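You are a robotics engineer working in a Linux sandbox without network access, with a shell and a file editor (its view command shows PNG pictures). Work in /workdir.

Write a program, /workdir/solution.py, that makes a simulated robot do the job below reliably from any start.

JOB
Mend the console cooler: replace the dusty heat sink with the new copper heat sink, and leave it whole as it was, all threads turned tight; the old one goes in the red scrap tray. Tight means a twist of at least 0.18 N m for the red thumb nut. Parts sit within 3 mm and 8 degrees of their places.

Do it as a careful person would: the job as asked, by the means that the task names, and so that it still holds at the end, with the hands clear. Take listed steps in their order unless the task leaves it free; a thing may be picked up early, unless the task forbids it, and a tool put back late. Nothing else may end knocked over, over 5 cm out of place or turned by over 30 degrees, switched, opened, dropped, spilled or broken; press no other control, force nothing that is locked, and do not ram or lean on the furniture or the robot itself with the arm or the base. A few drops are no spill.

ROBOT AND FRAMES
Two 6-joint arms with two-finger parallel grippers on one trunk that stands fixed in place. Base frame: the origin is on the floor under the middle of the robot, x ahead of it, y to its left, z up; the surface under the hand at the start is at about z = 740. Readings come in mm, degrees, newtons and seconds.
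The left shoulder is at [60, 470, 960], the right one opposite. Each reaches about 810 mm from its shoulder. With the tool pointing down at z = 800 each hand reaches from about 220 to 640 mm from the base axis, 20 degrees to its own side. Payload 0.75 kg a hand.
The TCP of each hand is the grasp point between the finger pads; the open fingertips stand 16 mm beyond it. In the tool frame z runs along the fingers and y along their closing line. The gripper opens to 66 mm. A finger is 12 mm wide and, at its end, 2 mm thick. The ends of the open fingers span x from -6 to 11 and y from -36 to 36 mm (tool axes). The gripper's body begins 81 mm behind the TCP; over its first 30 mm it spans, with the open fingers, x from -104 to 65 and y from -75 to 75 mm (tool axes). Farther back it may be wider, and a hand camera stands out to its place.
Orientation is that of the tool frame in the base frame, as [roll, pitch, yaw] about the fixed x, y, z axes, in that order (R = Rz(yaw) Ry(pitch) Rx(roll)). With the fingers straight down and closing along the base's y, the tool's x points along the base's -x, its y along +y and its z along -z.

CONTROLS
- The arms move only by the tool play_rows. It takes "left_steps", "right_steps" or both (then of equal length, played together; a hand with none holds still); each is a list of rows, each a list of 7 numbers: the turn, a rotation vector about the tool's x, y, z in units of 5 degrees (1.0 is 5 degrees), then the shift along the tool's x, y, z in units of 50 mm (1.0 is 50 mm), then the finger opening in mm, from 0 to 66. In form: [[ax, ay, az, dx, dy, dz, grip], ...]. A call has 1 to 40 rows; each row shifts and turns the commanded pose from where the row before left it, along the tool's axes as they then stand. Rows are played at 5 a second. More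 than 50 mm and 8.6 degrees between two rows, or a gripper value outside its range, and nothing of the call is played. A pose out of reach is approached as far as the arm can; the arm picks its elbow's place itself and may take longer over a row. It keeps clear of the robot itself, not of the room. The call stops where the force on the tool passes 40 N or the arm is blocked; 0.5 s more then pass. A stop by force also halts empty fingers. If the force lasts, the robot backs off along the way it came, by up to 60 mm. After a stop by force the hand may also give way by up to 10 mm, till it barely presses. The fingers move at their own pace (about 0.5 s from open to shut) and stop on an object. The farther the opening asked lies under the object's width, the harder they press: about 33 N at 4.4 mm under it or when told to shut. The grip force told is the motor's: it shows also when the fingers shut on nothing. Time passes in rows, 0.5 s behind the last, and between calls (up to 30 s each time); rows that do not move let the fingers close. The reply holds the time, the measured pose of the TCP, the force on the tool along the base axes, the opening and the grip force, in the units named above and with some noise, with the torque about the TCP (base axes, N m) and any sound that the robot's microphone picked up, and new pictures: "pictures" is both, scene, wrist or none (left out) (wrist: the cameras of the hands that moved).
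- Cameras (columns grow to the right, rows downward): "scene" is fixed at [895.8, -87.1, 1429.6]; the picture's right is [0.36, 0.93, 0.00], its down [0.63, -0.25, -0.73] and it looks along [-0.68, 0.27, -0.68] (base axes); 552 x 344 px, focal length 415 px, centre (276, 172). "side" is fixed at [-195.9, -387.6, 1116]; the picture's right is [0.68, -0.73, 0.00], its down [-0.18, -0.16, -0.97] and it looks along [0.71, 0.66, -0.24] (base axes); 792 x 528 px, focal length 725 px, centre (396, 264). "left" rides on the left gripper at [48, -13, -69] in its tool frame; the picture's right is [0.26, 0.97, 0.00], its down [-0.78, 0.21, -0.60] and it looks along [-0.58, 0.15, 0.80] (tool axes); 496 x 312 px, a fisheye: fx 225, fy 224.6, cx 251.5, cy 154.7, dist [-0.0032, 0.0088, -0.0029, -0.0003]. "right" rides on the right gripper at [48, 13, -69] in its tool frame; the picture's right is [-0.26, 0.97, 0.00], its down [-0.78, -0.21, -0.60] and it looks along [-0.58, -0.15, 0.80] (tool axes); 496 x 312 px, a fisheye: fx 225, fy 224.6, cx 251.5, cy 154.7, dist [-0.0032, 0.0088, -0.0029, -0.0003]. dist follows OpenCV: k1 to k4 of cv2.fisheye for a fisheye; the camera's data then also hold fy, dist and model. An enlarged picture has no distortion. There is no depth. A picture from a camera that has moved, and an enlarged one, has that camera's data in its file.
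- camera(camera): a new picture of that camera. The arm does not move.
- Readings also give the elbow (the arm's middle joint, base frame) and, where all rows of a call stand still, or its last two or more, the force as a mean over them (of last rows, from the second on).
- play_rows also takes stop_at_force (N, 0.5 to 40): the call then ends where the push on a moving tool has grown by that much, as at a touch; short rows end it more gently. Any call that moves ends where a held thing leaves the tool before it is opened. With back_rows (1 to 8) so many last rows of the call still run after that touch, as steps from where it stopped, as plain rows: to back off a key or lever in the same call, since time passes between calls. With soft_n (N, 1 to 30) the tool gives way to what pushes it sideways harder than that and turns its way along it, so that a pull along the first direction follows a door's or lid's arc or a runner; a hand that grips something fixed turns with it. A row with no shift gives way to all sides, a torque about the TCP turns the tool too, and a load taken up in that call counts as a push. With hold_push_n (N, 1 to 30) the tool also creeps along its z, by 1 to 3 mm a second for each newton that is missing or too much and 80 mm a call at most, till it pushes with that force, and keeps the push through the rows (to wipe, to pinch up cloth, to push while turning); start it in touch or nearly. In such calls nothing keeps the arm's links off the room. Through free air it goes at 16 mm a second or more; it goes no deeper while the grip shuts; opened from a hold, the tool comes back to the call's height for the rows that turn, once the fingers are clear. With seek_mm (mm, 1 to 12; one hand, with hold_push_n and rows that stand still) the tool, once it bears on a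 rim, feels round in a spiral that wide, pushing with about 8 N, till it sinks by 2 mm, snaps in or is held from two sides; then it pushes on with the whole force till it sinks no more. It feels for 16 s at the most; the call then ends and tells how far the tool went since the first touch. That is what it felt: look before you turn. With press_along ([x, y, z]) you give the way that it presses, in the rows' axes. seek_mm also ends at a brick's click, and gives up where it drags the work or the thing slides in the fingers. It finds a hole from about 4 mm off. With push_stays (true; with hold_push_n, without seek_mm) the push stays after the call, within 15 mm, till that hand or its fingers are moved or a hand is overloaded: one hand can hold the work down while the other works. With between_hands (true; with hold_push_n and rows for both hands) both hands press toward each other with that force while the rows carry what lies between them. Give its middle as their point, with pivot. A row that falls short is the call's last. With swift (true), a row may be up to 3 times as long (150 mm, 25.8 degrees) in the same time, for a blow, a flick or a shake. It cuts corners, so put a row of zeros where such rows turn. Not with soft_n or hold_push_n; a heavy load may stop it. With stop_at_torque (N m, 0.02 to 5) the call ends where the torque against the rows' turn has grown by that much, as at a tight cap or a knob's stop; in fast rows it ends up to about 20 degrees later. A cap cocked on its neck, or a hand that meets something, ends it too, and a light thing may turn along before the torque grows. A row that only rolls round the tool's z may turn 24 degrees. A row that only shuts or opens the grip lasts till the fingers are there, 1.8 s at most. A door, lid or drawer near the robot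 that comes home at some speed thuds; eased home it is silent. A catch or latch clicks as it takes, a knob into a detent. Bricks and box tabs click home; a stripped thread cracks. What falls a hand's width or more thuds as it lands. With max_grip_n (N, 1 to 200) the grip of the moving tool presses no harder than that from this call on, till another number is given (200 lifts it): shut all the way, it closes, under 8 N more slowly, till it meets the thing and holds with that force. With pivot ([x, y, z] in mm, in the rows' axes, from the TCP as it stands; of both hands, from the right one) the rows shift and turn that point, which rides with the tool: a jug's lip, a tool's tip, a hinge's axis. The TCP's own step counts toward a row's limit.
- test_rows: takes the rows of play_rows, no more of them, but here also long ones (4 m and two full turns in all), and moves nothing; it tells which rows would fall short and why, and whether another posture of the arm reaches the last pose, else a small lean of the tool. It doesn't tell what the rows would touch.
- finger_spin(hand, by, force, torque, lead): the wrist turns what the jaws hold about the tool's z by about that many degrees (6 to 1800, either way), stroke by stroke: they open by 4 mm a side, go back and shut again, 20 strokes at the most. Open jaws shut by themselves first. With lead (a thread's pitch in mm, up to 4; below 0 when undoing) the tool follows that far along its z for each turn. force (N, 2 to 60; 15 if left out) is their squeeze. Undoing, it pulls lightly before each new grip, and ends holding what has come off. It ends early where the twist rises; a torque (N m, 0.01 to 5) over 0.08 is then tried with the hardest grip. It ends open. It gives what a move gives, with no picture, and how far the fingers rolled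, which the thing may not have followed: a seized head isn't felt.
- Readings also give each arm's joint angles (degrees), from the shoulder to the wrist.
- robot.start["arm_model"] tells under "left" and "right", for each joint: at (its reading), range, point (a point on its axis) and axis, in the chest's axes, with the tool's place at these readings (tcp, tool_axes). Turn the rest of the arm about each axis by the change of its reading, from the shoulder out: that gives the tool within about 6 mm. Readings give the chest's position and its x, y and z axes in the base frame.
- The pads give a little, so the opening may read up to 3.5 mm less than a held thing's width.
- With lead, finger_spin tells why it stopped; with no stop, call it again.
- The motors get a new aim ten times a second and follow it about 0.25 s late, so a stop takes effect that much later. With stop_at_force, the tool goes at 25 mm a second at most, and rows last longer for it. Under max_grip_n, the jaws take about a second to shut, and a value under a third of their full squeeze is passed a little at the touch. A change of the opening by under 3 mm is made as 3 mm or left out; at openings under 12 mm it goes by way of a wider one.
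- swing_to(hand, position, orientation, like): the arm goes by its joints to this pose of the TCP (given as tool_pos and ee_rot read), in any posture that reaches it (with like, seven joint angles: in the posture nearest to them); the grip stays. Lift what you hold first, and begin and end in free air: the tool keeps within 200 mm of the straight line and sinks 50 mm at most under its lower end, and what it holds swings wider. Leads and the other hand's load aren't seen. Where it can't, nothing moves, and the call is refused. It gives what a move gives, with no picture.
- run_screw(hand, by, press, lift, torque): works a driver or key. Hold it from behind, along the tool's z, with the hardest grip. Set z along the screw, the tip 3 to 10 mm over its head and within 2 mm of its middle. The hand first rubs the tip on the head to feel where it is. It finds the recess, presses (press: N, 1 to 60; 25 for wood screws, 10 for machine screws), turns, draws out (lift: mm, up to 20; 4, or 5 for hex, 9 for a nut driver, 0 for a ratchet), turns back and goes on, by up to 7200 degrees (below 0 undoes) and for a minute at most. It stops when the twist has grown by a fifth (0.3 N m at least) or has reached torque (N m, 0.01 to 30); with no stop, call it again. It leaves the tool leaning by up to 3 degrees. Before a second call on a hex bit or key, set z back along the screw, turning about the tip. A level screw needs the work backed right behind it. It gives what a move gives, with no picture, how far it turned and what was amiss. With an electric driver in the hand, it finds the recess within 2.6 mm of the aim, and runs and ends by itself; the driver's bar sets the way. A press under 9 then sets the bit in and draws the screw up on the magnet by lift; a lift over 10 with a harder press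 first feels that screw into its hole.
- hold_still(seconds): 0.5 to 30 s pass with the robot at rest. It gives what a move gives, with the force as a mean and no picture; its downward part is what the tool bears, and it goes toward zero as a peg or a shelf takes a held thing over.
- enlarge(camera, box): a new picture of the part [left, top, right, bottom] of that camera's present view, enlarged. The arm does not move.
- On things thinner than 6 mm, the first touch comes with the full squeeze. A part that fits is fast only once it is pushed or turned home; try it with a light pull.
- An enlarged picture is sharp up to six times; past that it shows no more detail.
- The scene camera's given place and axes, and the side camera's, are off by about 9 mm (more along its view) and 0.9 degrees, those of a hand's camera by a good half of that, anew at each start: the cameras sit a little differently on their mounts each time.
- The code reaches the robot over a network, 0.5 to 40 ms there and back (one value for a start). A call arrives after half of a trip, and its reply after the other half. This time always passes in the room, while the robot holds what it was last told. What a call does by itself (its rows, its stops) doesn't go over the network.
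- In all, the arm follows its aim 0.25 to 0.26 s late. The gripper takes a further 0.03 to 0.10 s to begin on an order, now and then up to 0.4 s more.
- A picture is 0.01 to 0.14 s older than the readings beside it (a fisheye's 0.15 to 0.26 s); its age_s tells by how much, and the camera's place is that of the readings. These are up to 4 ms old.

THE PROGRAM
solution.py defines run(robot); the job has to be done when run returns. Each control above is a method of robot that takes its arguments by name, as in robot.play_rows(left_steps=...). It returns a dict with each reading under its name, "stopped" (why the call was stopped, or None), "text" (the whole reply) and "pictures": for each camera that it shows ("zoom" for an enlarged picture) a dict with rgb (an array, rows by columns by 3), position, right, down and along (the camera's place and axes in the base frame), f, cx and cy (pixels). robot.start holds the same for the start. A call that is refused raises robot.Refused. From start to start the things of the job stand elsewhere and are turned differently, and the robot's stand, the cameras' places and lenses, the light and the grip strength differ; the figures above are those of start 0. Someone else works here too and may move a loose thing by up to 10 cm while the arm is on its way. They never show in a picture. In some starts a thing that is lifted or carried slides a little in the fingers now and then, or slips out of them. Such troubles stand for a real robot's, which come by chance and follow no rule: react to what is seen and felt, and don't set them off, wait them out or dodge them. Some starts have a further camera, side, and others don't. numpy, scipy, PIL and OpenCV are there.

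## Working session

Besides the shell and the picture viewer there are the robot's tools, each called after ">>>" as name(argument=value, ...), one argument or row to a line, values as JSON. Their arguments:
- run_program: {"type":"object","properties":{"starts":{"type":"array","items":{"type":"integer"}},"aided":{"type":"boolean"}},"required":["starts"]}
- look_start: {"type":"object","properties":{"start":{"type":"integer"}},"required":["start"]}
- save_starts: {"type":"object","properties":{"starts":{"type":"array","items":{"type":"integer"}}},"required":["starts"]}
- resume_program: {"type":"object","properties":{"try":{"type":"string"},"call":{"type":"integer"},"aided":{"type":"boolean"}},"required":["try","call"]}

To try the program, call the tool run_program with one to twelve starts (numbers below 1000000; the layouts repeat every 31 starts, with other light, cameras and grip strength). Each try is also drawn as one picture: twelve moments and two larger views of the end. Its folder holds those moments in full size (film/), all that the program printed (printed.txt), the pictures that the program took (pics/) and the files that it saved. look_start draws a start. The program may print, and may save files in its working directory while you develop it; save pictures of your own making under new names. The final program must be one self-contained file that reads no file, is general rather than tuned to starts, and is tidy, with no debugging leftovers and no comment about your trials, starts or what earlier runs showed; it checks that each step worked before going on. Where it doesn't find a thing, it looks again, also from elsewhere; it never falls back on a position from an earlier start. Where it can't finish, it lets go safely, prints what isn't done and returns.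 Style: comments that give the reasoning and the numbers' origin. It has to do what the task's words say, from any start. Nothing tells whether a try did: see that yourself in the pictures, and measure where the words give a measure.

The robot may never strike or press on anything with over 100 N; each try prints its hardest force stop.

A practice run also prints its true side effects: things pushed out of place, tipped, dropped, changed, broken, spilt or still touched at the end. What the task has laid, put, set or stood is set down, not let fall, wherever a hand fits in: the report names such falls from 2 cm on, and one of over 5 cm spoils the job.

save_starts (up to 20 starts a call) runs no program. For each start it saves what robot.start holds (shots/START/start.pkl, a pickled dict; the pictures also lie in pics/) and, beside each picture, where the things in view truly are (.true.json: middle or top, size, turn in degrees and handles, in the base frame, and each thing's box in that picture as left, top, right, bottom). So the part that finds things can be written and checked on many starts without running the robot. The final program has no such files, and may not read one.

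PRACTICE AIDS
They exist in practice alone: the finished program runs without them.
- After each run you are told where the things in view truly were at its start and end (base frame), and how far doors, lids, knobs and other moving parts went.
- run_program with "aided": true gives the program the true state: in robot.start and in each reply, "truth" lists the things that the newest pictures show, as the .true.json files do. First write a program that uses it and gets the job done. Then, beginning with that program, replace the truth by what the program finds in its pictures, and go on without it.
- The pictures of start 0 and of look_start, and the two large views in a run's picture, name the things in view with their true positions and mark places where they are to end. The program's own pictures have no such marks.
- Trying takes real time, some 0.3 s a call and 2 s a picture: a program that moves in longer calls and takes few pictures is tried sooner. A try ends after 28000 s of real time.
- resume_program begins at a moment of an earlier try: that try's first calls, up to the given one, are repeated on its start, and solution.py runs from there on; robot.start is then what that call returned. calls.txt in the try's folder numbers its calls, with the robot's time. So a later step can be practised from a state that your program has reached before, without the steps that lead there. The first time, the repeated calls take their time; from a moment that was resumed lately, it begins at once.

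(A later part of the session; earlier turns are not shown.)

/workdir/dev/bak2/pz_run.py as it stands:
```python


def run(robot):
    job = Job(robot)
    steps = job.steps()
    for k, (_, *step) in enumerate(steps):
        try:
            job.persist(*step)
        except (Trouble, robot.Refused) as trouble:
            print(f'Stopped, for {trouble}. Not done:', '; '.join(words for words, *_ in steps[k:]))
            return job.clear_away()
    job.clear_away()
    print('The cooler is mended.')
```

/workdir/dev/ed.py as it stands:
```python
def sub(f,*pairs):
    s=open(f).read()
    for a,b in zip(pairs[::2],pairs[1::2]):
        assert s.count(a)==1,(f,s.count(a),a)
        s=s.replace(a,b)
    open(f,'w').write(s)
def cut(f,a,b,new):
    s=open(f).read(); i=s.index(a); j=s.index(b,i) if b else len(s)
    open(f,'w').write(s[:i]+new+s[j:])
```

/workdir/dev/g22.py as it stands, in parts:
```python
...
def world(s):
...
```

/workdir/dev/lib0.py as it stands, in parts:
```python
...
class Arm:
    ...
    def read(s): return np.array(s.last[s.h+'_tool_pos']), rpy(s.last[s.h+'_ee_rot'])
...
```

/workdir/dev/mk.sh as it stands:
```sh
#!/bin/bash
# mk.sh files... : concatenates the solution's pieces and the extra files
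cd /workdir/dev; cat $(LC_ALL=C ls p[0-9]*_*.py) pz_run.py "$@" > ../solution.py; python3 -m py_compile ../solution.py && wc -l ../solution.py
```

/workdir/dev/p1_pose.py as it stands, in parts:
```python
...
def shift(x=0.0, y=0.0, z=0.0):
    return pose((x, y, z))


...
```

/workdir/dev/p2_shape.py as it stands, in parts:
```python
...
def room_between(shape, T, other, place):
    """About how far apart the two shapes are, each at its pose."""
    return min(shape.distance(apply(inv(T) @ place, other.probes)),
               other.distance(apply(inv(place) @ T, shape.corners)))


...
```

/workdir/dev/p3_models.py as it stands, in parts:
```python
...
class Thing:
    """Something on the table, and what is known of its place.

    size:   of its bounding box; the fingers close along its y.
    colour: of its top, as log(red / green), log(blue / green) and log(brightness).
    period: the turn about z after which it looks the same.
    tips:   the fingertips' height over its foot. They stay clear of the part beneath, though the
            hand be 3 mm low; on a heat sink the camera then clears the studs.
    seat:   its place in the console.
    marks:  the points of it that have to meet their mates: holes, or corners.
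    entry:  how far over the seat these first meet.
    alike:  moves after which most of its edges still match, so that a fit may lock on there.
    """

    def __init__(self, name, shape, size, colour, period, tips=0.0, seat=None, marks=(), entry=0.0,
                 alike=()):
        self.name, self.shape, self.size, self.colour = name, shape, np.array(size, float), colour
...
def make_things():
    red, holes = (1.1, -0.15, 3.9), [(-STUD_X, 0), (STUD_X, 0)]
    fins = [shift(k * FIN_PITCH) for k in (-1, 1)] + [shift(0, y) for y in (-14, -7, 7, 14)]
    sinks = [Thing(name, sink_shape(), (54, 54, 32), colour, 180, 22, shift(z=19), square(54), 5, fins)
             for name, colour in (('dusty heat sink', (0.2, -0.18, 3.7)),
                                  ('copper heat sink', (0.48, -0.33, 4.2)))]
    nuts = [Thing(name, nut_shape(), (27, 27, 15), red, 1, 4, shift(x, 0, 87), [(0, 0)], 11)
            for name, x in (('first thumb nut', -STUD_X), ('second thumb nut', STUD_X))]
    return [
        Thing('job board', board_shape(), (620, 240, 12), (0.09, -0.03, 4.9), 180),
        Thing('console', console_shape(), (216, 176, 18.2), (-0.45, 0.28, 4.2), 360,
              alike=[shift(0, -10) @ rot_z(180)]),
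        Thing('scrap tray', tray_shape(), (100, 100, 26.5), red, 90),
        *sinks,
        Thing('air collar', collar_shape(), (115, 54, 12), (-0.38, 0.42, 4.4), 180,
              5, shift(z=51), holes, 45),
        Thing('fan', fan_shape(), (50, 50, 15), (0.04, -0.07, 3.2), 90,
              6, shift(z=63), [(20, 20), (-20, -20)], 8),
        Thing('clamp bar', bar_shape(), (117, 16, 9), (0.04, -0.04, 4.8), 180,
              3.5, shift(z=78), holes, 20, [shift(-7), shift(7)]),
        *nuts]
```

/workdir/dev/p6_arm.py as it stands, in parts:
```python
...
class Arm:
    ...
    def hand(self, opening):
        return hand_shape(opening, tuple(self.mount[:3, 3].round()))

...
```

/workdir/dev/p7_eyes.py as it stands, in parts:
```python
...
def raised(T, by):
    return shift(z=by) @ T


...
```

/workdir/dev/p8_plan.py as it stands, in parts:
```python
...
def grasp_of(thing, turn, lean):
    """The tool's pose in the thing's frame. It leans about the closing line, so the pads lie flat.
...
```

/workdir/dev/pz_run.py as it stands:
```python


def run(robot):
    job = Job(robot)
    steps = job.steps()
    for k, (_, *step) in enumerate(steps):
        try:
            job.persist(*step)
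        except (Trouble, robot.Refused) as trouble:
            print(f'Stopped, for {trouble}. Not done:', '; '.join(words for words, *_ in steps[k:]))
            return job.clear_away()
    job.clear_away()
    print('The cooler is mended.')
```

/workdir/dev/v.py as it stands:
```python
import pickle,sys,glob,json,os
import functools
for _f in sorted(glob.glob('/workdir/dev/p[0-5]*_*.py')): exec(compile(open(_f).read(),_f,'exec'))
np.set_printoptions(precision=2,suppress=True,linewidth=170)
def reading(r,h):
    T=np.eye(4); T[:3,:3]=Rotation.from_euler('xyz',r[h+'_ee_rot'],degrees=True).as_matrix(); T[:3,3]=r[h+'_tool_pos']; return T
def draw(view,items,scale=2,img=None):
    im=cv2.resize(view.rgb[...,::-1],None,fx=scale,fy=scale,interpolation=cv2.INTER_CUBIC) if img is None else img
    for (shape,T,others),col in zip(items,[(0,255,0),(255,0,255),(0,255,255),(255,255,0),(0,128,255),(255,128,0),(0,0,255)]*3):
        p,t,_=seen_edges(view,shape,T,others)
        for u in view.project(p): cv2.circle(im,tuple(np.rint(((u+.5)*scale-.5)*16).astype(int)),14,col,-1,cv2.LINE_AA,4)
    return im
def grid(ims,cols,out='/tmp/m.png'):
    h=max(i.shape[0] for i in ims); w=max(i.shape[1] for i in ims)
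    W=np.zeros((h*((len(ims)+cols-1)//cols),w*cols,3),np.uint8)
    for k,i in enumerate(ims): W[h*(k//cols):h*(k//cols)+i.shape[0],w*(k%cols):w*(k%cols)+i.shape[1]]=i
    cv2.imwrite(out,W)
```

View /workdir/runs/051_start327/film.png

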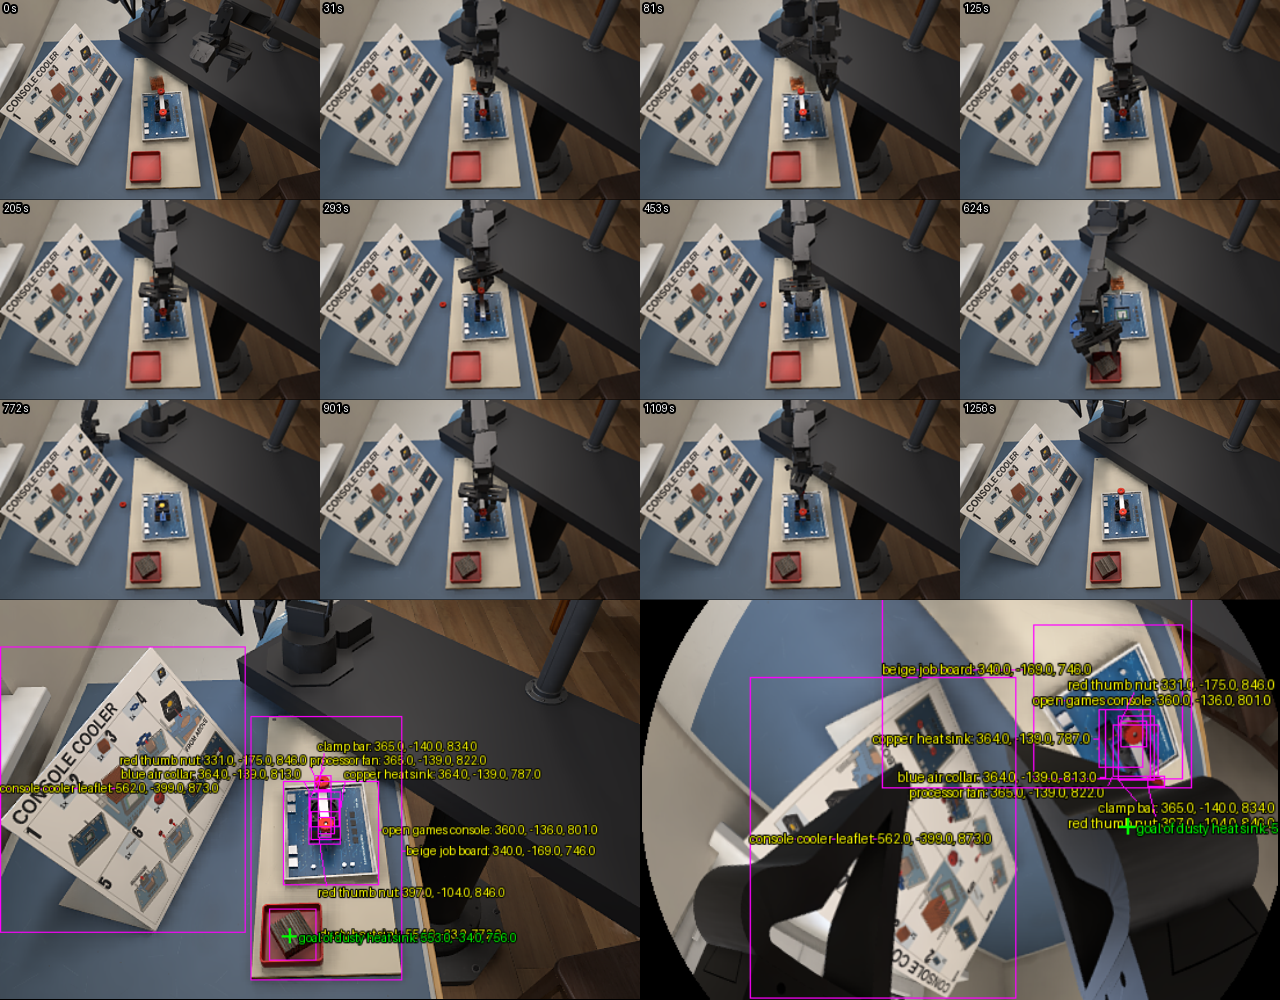

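```bash
cd /workdir/runs; python3 - <<'EOF'
import glob,re,collections
import numpy as np
R=collections.defaultdict(list)
for f in sorted(glob.glob('0[345]*/log.txt')):
    if int(f[:3])<38: continue
    first=False
    for l in open(f):
        if ' grip ' in l: first=True
        m=re.search(r'held p(\d+) (.*?) (\d\.\d\d) \d+ moved \[(.*)\]',l)
        if m and first:
            first=False; v=np.array(m.group(4).split(),float); n=m.group(2).split()[-1] if 'sink' not in m.group(2) else m.group(2)[:6]
            R[n].append((v[2],f.split('/')[0].replace('_start','/'),m.group(1),v))
for n,r in R.items():
    z=np.array([x[0] for x in r]); print(n,len(r),'z pct',np.percentile(z,[1,5,25,50,75,95,99]).round(1))
    for x in sorted(r,key=lambda x:x[0])[:5]: print('    ',x[1],x[2],x[3])
    for x in sorted(r,key=lambda x:-abs(x[3][4]))[:3]: print('    pitch',x[1],x[2],x[3])
EOF
grep -B6 "left the tool" 05[01]*/log.txt | grep -E "grip|left the tool" | cut -c1-150
```

```text
nut 312 z pct [-4.8 -2.9 -1.5 -0.7  0.   1.2  1.8]
     043/17 54 [-4.4  0.2 -6.7 -0.2 -0.8 -0. ]
     040/30 91 [-0.6  0.2 -6.  -0.1  0.3  0.1]
     050/196 72 [-0.2  1.2 -5.8 -0.6  0.   0. ]
     041/20 99 [-2.1 -0.2 -4.8 -0.  -0.4  0.2]
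     049/185 80 [-2.2 -1.4 -4.6  0.  -0.2  0. ]
    pitch 043/25 50 [-5.7  0.3 -4.4 -0.4 -0.9 -0.1]
    pitch 043/17 54 [-4.4  0.2 -6.7 -0.2 -0.8 -0. ]
    pitch 051/318 36 [ 0.7 -0.2 -0.8  0.   0.6  0. ]
bar 156 z pct [-2.9 -1.9 -0.6  0.   0.7  1.5  2.4]
     050/193 41 [-2.1 -0.2 -3.7 -0.  -0.1 -0.1]
     041/20 51 [ 0.4  1.1 -3.3 -0.2 -0.8  0.1]
     050/189 62 [-0.7 -0.2 -2.5  0.  -0.4 -0.1]
     041/29 37 [-0.3 -0.2 -2.4  0.1  0.1  0. ]
     042/2001 37 [ 1.  -0.  -2.3 -0.2 -0.2 -0.1]
    pitch 049/162 40 [-2.9 -0.1 -1.9  0.2 -5.8  1. ]
    pitch 041/49 37 [-0.   0.  -1.7  0.1  5.1  1. ]
    pitch 045/131 40 [ 2.1  0.1 -1.   0.3 -4.8 -1. ]
fan 155 z pct [-6.1 -4.7 -1.3 -0.4  0.2  1.2  3.2]
     051/318 60 [-0.2 -0.1 -7.4 -0.  -2.2 -0.1]
     040/9 64 [-0.6  0.2 -6.2 -0.1 -2.8  0.1]
     043/25 114 [-0.1  0.2 -6.  -0.1 -0.4 -0.1]
     051/314 66 [-0.6  0.1 -5.9 -0.1 -1.5  0.1]
     043/25 61 [ 0.1  0.2 -5.6 -0.1  0.4 -0.1]
    pitch 040/9 64 [-0.6  0.2 -6.2 -0.1 -2.8  0.1]
    pitch 051/318 60 [-0.2 -0.1 -7.4 -0.  -2.2 -0.1]
    pitch 050/158 61 [-0.6 -0.  -5.  -0.2 -2.1 -0.1]
collar 155 z pct [-2.9 -2.2 -0.8 -0.1  0.5  1.5  2.5]
     043/13 68 [ 0.5  0.1 -3.  -0.5 -0.7 -4.9]
     050/158 45 [ 1.1 -0.  -3.  -0.3  1.3  3.1]
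     042/2001 41 [ 0.2  0.  -2.9 -0.   1.  -3.4]
     040/10 41 [ 1.1 -0.1 -2.8 -0.3  0.9  0.2]
     049/173 45 [ 0.  -0.1 -2.7  0.7  8.7  5.6]
    pitch 049/173 45 [ 0.  -0.1 -2.7  0.7  8.7  5.6]
    pitch 049/156 45 [ 1.2  0.1 -0.3 -0.2 -4.7  0.2]
    pitch 051/316 43 [ 1.3 -0.3 -0.3 -0.2 -4.7  0.4]
dusty  84 z pct [-7.5 -5.5 -1.3 -0.2  0.5  1.9  2.3]
     043/25 69 [-0.8  0.1 -7.6 -0.1  0.4 -0.1]
     040/30 53 [ 1.2 -0.3 -7.5 -0.1 -1.7  0.2]
     045/130 43 [-0.7 -0.2 -7.  -0.   4.8 -0.2]
     040/13 56 [-0.3  0.2 -5.9 -0.   0.2  0.1]
     049/173 47 [ 1.9  0.2 -5.7 -0.  -0.1  0.1]
    pitch 049/161 48 [-2.6 -0.4 -0.7 -0.2  5.4 -0.1]
    pitch 045/130 43 [-0.7 -0.2 -7.  -0.   4.8 -0.2]
    pitch 042/7047 43 [-1.7 -0.1 -1.8 -0.1  4.6 -0.1]
copper 76 z pct [-5.5 -2.4 -0.5  0.1  0.6  1.7  2.3]
     050/158 53 [-0.1 -0.  -6.6  0.1 -0.7 -0. ]
     040/13 62 [-0.3  0.2 -5.1  0.  -0.1  0.1]
     043/25 97 [-0.6 -0.1 -4.1 -0.   3.3 -0.3]
     049/158 49 [-1.2  0.1 -3.7  0.1 -0.  -0.2]
     045/130 49 [ 0.4 -0.2 -2.  -0.1 -0.1 -0.2]
    pitch 043/25 97 [-0.6 -0.1 -4.1 -0.   3.3 -0.3]
    pitch 051/314 58 [-1.  -0.1  2.6  0.4  1.  -0. ]
    pitch 043/2 113 [-2.6 -0.3 -0.7 -0.2  0.7  0.1]
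050_start158/log.txt- 277   404   grip 49.2 16.8 [-1.2, -1.8, 0.4] [ 445.9 -162.5  837.3]
050_start158/log.txt: 284   415    TEXT stopped in row 14 (right hand): the held thing left the tool; the commanded pose is now the measured one ['hea
050_start193/log.txt- 535   738   grip 15.1 19.9 [1.4, -1.2, 0.2] [ 420.6 -569.7  758.6]
050_start193/log.txt: 539   743    TEXT stopped in row 3 (right hand): the held thing left the tool; the commanded pose is now the measured one []
050_start203/log.txt- 254   387   grip 15.1 19.4 [2.6, 2.3, 0.7] [ 372.4 -135.2  850.7]
050_start203/log.txt: 261   397    TEXT stopped in row 10 (right hand): the held thing left the tool; the commanded pose is now the measured one ['hea
051_start312/log.txt- 310   471   grip 15.2 20.1 [8.6, 14.3, 2.8] [364.7   2.2 847.3]
051_start312/log.txt: 313   475    TEXT stopped in row 4 (right hand): the held thing left the tool; the commanded pose is now the measured one []
051_start321/log.txt- 582   792   grip 15.2 19.1 [0.8, -0.1, -0.2] [ 421.5 -343.2  758.5]
051_start321/log.txt: 584   795    TEXT stopped in row 1 (right hand): the held thing left the tool; the commanded pose is now the measured one []
051_start327/log.txt- 352   541   grip 53.5 18.5 [1.4, 2.1, 0.4] [ 376.5 -134.   808.6]
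051_start327/log.txt: 358   554    TEXT stopped in row 26 (right hand): the held thing left the tool; the commanded pose is now the measured one []
051_start328/log.txt- 215   332   grip 26.9 10.1 [9.3, -11.5, -0.3] [461.8  11.2 864. ]
051_start328/log.txt- 222   344   grip 26.7 9.7 [-3.3, 1.5, 0.0] [461.5  11.3 871.3]
051_start328/log.txt: 223   346    TEXT stopped in row 7 (left hand): the held thing left the tool; the commanded pose is now the measured one []
051_start328/log.txt- 902  1162   grip 26.5 9.9 [-6.9, 9.1, -1.9] [459.1  12.3 868.3]
051_start328/log.txt- 910  1175   grip 26.5 9.7 [8.3, -9.6, 3.4] [459.4  12.  870.8]
051_start328/log.txt: 911  1178    TEXT stopped in row 7 (left hand): the held thing left the tool; the commanded pose is now the measured one []
051_start340/log.txt- 253   385   grip 15.2 19.3 [-4.7, -5.8, 0.7] [ 415.4 -121.   848.7]
051_start340/log.txt: 257   391    TEXT stopped in row 4 (right hand): the held thing left the tool; the commanded pose is now the measured one []
```

```bash
cd /workdir/runs; grep -E "STEP|RECOVER|twist|TEXT|rise" 051_start328/log.txt | cut -c1-220 | sed -n 1,70p; echo; grep -B12 -A12 RECOVER 051_start314/log.txt | cut -c1-260
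```

```text
   0     0 STEP look the workplace over
  69   113 STEP take off the first thumb nut
  83   141   rise 0.7 -> 0.9
  91   153   rise 1.7 -> 1.8
  97   164   rise 2.5 -> 2.8
 103   174   rise 3.4 -> 3.7
 109   185   rise 4.6 -> 4.6
 115   196   rise 5.8 -> 5.5
 121   207   rise 6.6 -> 5.9
 154   248 STEP take off the second thumb nut
 170   271   rise 3.1 -> 0.9
 182   286   rise 4.0 -> 1.8
 190   299   rise 4.1 -> 2.8
 202   314   rise 4.4 -> 3.7
 213   329   rise 5.8 -> 4.6
 219   340   rise 6.1 -> 5.5
 223   346    TEXT stopped in row 7 (left hand): the held thing left the tool; the commanded pose is now the measured one []
 223   346 RECOVER the fingers slid off the second thumb nut | console 452 57 801 y-86 t0; copper 534 -161 768 y-96 t0; collar 457 57 813 y-86 t0; fan 457 57 822 y-86 t0; bar 457 58 834 y-87 t0; nut 404 291 759 y72 t0; n
 248   373 RECOVER the second thumb nut is still on its thread | console 451 56 801 y-87 t0; copper 534 -161 768 y-96 t0; collar 455 56 813 y-87 t0; fan 456 56 822 y-87 t0; bar 456 56 834 y-87 t0; nut 404 291 759 y72 t0;
 270   402   rise 6.6 -> 5.8
 279   415   rise 6.8 -> 5.9
 316   460 STEP take off the clamp bar
 353   502 STEP take off the fan
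 385   542 STEP take off the air collar
 421   586 STEP put the dusty heat sink in the tray
 458   627 STEP fit the copper heat sink
 549   737 STEP fit the air collar
 601   794 STEP fit the fan
 608   806 RECOVER the fan is not where it was | console 451 56 801 y-87 t0; copper 456 56 787 y-87 t0; collar 456 57 813 y-87 t0; fan 669 340 747 y29 t0; bar 501 211 756 y0 t0; nut 404 291 759 y72 t0; nut 398 419 747 y1
 671   872 STEP fit the clamp bar
 712   922 STEP screw on the first thumb nut
 764   983   rise 4.0 -> 5.0
 772   997   rise 3.4 -> 4.1
 778  1008   rise 2.5 -> 3.1
 784  1018   rise 2.1 -> 2.2
 791  1030   rise 0.7 -> 1.3
 799  1042   rise 0.2 -> 0.5
 829  1071   rise 0.8 -> 0.0
 830  1073   twist first thumb nut -164:0.06 -161:0.09 -158:0.07 -153:0.07 -142:0.10 -130:0.09 -117:0.07 -106:0.10 -93:0.07 -81:0.05 -69:0.06 -58:0.11 -45:0.06 -33:0.09 -22:0.10 -10:0.13 2:0.10 15:0.08 26:0.12
 830  1073 STEP screw on the second thumb nut
 899  1159   rise 6.7 -> 5.1
 906  1170   rise 5.7 -> 4.2
 911  1178    TEXT stopped in row 7 (left hand): the held thing left the tool; the commanded pose is now the measured one []
 911  1178 RECOVER the fingers slid off the second thumb nut | console 448 61 801 y-84 t0; copper 453 61 787 y-85 t0; collar 454 60 813 y-84 t0; fan 454 60 822 y-84 t0; bar 453 61 834 y-84 t0; nut 448 109 847 y90 t0; nut
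 931  1206   rise 4.7 -> 2.9
 940  1220   rise 3.2 -> 1.9
 948  1232   rise 2.2 -> 1.0
 955  1242   rise 1.7 -> 0.5
 972  1258   rise 1.3 -> 0.0
 973  1260   twist second thumb nut -163:0.02 -160:0.03 -157:0.01 -153:0.09 -141:0.09 -129:0.10 -117:0.09 -105:0.10 -93:0.10 -88:0.10 -83:0.06
 973  1260 STEP tighten the thumb nuts
1009  1294   rise 1.1 -> 0.0
1010  1295   twist second thumb nut -163:0.01 -160:0.01 -157:0.01 -153:0.08 -141:0.10 -136:0.09 -131:0.09 -119:0.10 -113:0.06 -102:0.09
1033  1317   rise -0.6 -> -0.0
1034  1319   twist first thumb nut -163:0.03 -160:0.04 -157:0.02 -153:0.04 -141:0.03 -128:0.00 -117:0.08 -105:0.05
1058  1342   rise 0.8 -> -0.0
1059  1344   twist second thumb nut -163:0.03 -160:0.02 -158:0.04 -154:0.13 -148:0.09 -137:0.11 -124:0.07 -112:0.07 -100:0.09
1080  1364   rise 1.2 -> 0.0
1081  1366   twist first thumb nut -163:0.02 -160:-0.01 -157:0.02 -153:0.06 -140:0.03 -129:0.07 -116:0.05 -104:0.03
1105  1388   rise 0.9 -> -0.0
1106  1390   twist second thumb nut -163:0.05 -160:0.02 -158:0.03 -153:0.10 -142:0.12 -136:0.10 -124:0.09 -112:0.07 -100:0.11
1131  1416   rise -1.1 -> 0.0
1132  1417   twist first thumb nut -163:0.02 -160:0.02 -157:0.03 -152:0.05 -141:0.15 -136:0.13 -131:0.16 -126:0.19 -122:0.24 -117:0.28 -112:0.28 -107:0.33
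1163  1448   rise 0.4 -> 0.0
1164  1449   twist second thumb nut -163:0.00 -160:0.01 -157:0.02 -154:0.14 -148:0.11 -144:0.17 -139:0.18 -134:0.17 -129:0.19 -124:0.19 -119:0.24 -114:0.22 -109:0.22 -104:0.22
1184  1468   rise -0.4 -> 0.0
1185  1470   twist first thumb nut -163:-0.01 -160:0.02 -158:0.09 -155:0.28 -150:0.23 -144:0.08 -135:0.52
1207  1490   rise 1.6 -> -0.0
1208  1491   twist second thumb nut -163:0.01 -160:0.01 -157:-0.00 -154:0.25 -149:0.29
1230  1511   rise -0.8 -> 0.0

1011  1295   fit p112 console 0.91 502 moved [0.1 0.1 0.4 0.2 0.1 0.1]
1020  1304   grip 26.7 33.3 [3.0, -4.9, 0.2] [369.9 106.5 859.3]
1027  1310   fit p113 console 0.85 284 moved [-0.   0.   0.  -0.1 -0.  -0.1]
1027  1310   fit p113 first thumb nut 0.56 213 moved [-0.3 -0.1 -0.5 -0.  -0.   0. ]
1027  1310   rise -0.0 -> 0.0
1028  1312   twist first thumb nut -163:-0.00 -160:0.02 -157:0.02 -154:0.27 -149:0.22 -143:0.07 -132:0.31
1032  1316   fit p114 console 0.89 605 moved [-0.  -0.7 -0.4 -0.1 -0.   0. ]
1044  1326   grip 26.0 33.0 [1.0, -3.1, -0.4] [387.7  12.9 862.3]
1058  1340   fit p115 console 0.90 643 moved [-0.1  0.3 -0.1  0.1  0.  -0.1]
1058  1340   fit p115 second thumb nut 0.55 212 moved [ 0.7 -0.7  1.6 -0.1  0.1  0. ]
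1058  1340   rise 2.1 -> 0.0
1058  1340   twist second thumb nut -163:0.02 -160:0.00 -157:0.03 -153:0.14 -148:0.14 -144:0.16 -138:0.15 -134:0.19 -129:0.18 -123:0.18 -119:0.18 -114:0.26 -109:0.24 -104:0.23
1058  1340 RECOVER the second thumb nut is stuck above the bar | console 373 60 801 y-79 t0; copper 378 60 787 y100 t0; collar 377 60 813 y-80 t0; fan 377 60 822 y-80 t0; bar 377 60 834 y-80 t0; nut 369 108 846 y13 t0; nut 386 13 846 y99 t0; dusty  437 266 772
1059  1342   lift miss [ 0.3 -0.5  1.2] [1.2, -1.4, -5.7] 36.1
1064  1348   fit p116 console 0.89 614 moved [-0.  -0.4 -0.2 -0.1 -0.  -0. ]
1074  1357   grip 26.7 33.3 [10.0, -13.4, 1.0] [387.3  14.2 853. ]
1081  1364   fit p117 console 0.86 553 moved [-1.3 -1.7  0.2  0.   0.  -1.1]
1081  1364   fit p117 second thumb nut 0.57 213 moved [-0.3 -0.4 -0.4  0.  -0.1  0. ]
1081  1364   rise 0.1 -> -0.0
1082  1365   twist second thumb nut -163:-0.00 -160:0.01 -158:0.05 -154:0.25 -149:0.29 -144:0.26 -140:0.31
1086  1369   fit p118 console 0.90 514 moved [0.3 0.1 0.5 0.2 0.1 0.1]
1095  1378   grip 26.5 32.9 [1.1, -1.0, 0.4] [368.6 107.  859.5]
1099  1381   fit p119 console 0.86 367 moved [-0.2  0.  -0.1 -0.1  0.1  0. ]
1099  1381   fit p119 first thumb nut 0.52 213 moved [-0.   0.  -0.3  0.  -0.1  0. ]
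1099  1381   rise 0.2 -> 0.0
```

```bash
cd /workdir/dev; cat > /tmp/e.py <<'EOF'
exec(open('ed.py').read())
sub('p3_models.py','colour, 180, 22, shift(z=19)','colour, 180, 16, shift(z=19)','''              6, shift(z=63)''','''              5, shift(z=63)''',
'''    tips:   the fingertips' height over its foot. They stay clear of the part beneath, though the
            hand be 3 mm low; on a heat sink the camera then clears the studs.
''','''    tips:   the fingertips' height over its foot: low, since a part may slide some mm in the pads.
            Though the hand be 3 mm low, they clear the part beneath, and the camera the studs.
''')
EOF
python3 /tmp/e.py; python3 g22.py $(seq 0 15) > /tmp/a.txt 2>&1 & python3 g22.py $(seq 16 30) > /tmp/b.txt 2>&1; wait; cat /tmp/a.txt /tmp/b.txt | sed -E 's/^([0-9]+) .*\| tray/\1 tray/'
python3 - <<'EOF'
from g22 import *
W=world(0)
for t in (W.nuts[0],W.nuts[1],W.bar,W.fan,W.collar): t.T=raised(t.T,500)
for lean in (-33,-24,-15,-6,0,6,15,24,33):
    T=W.dusty.T@grasp_of(W.dusty,0,lean); print(lean,'%.1f'%room_between(W.arm.hand(66),T,W.console.shape,W.console.T),end=' | ')
EOF
cd ../runs; grep -h calibrated 05[01]*/log.txt | sed -E 's/.*\] \[([^]]*)\] console.*/\1/' | awk '{print $3}' | sort -n | tr '\n' ' '
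```

```text
0 tray l0 | cu r21 | l0 l0 l0 l0 l0 6s
1 tray r0(142,8)>r30 | cu r0 | r0 r0 r0 r0 r0 7s
2 tray l0 | cu r0 | r0 r0 r0 r6 r0 7s
3 tray r0(294,192)>r33 | cu r0 | r0 r0 r0 r0 r0 7s
4 tray l0 | cu r12 | l0 l0 l0 l0 l0 6s
5 tray r12 | cu r0 | r0 r0 r0 r0 r0 8s
6 tray r30 | cu r9 | r0 r0 r0 r0 r0 6s
7 tray r27 | cu r0 | r0 r0 r0 r0 r0 7s
8 tray r27 | cu r0 | r0 r0 r0 r0 r0 6s
9 tray l0 | cu r15 | l0 l0 l0 l0 l0 6s
10 tray r21 | cu r0 | r0 r0 r0 r0 r0 10s
11 tray l0 | cu r0 | l0 l0 l0 l0 l6 6s
12 tray l0 | cu r6 | l0 l0 l0 l0 l0 7s
13 tray l0 | cu l9 | l0 l0 l0 l0 l0 6s
14 tray l0 | cu r6 | l0 l0 l0 l0 l0 6s
15 tray l0 | cu r15 | l0 l0 l0 l0 l0 6s
16 tray l0 | cu r6 | l0 l0 l0 l0 l3 6s
17 tray r21 | cu r0 | r0 r6 r0 r0 r0 14s
18 tray l0 | cu r30 | l0 l0 l0 l0 l12 7s
19 tray l0 | cu r18 | l0 l0 l0 l0 l0 6s
20 tray l0 | cu r0 | l0 l0 l0 l0 l3 6s
21 tray l0 | cu r0 | l0 l0 l0 l0 l3 6s
22 tray l0 | cu r0 | l0 l0 l0 l0 l0 7s
23 tray l0 | cu r3 | l0 l0 l0 l0 l0 6s
24 tray l0 | cu r9 | l0 l0 l0 l0 l0 7s
25 tray r15 | cu r21 | r0 r0 r0 r0 r0 6s
26 tray l0 | cu r12 | l0 l0 l0 l0 l0 7s
27 tray l0 | cu r0 | r0 r0 r0 r0 r0 7s
28 tray l0 | cu r3 | l0 l0 l0 l0 l3 7s
29 tray l0 | cu r0 | l0 l0 l0 l0 l3 7s
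30 tray r21(-154,-64)>l27 | cu r0 | r0 r0 r0 r0 r0 9s
-33 7.4 | -24 -1.2 | -15 -2.5 | -6 2.6 | 0 7.0 | 6 10.2 | 15 9.8 | 24 9.8 | 33 9.0 | -81.2 -80.48 -78.1 -76.12 -75.68 -74.24 -72.77 -71.26 -70.8 -70.61 -70.47 -70.47 -70.41 -70.27 -70.25 -69.63 -68.39 -67.78 -67.51 -67.45 -67.4 -67.14 -67.05 -66.72 -66.54 -66.17 -66.16 -65.38 -64.83 -63.12 -61.99 -60.62 
```

```bash
cd /workdir/dev; ./mk.sh x_dbg.py e9.py
```

```text
2058 ../solution.py
```

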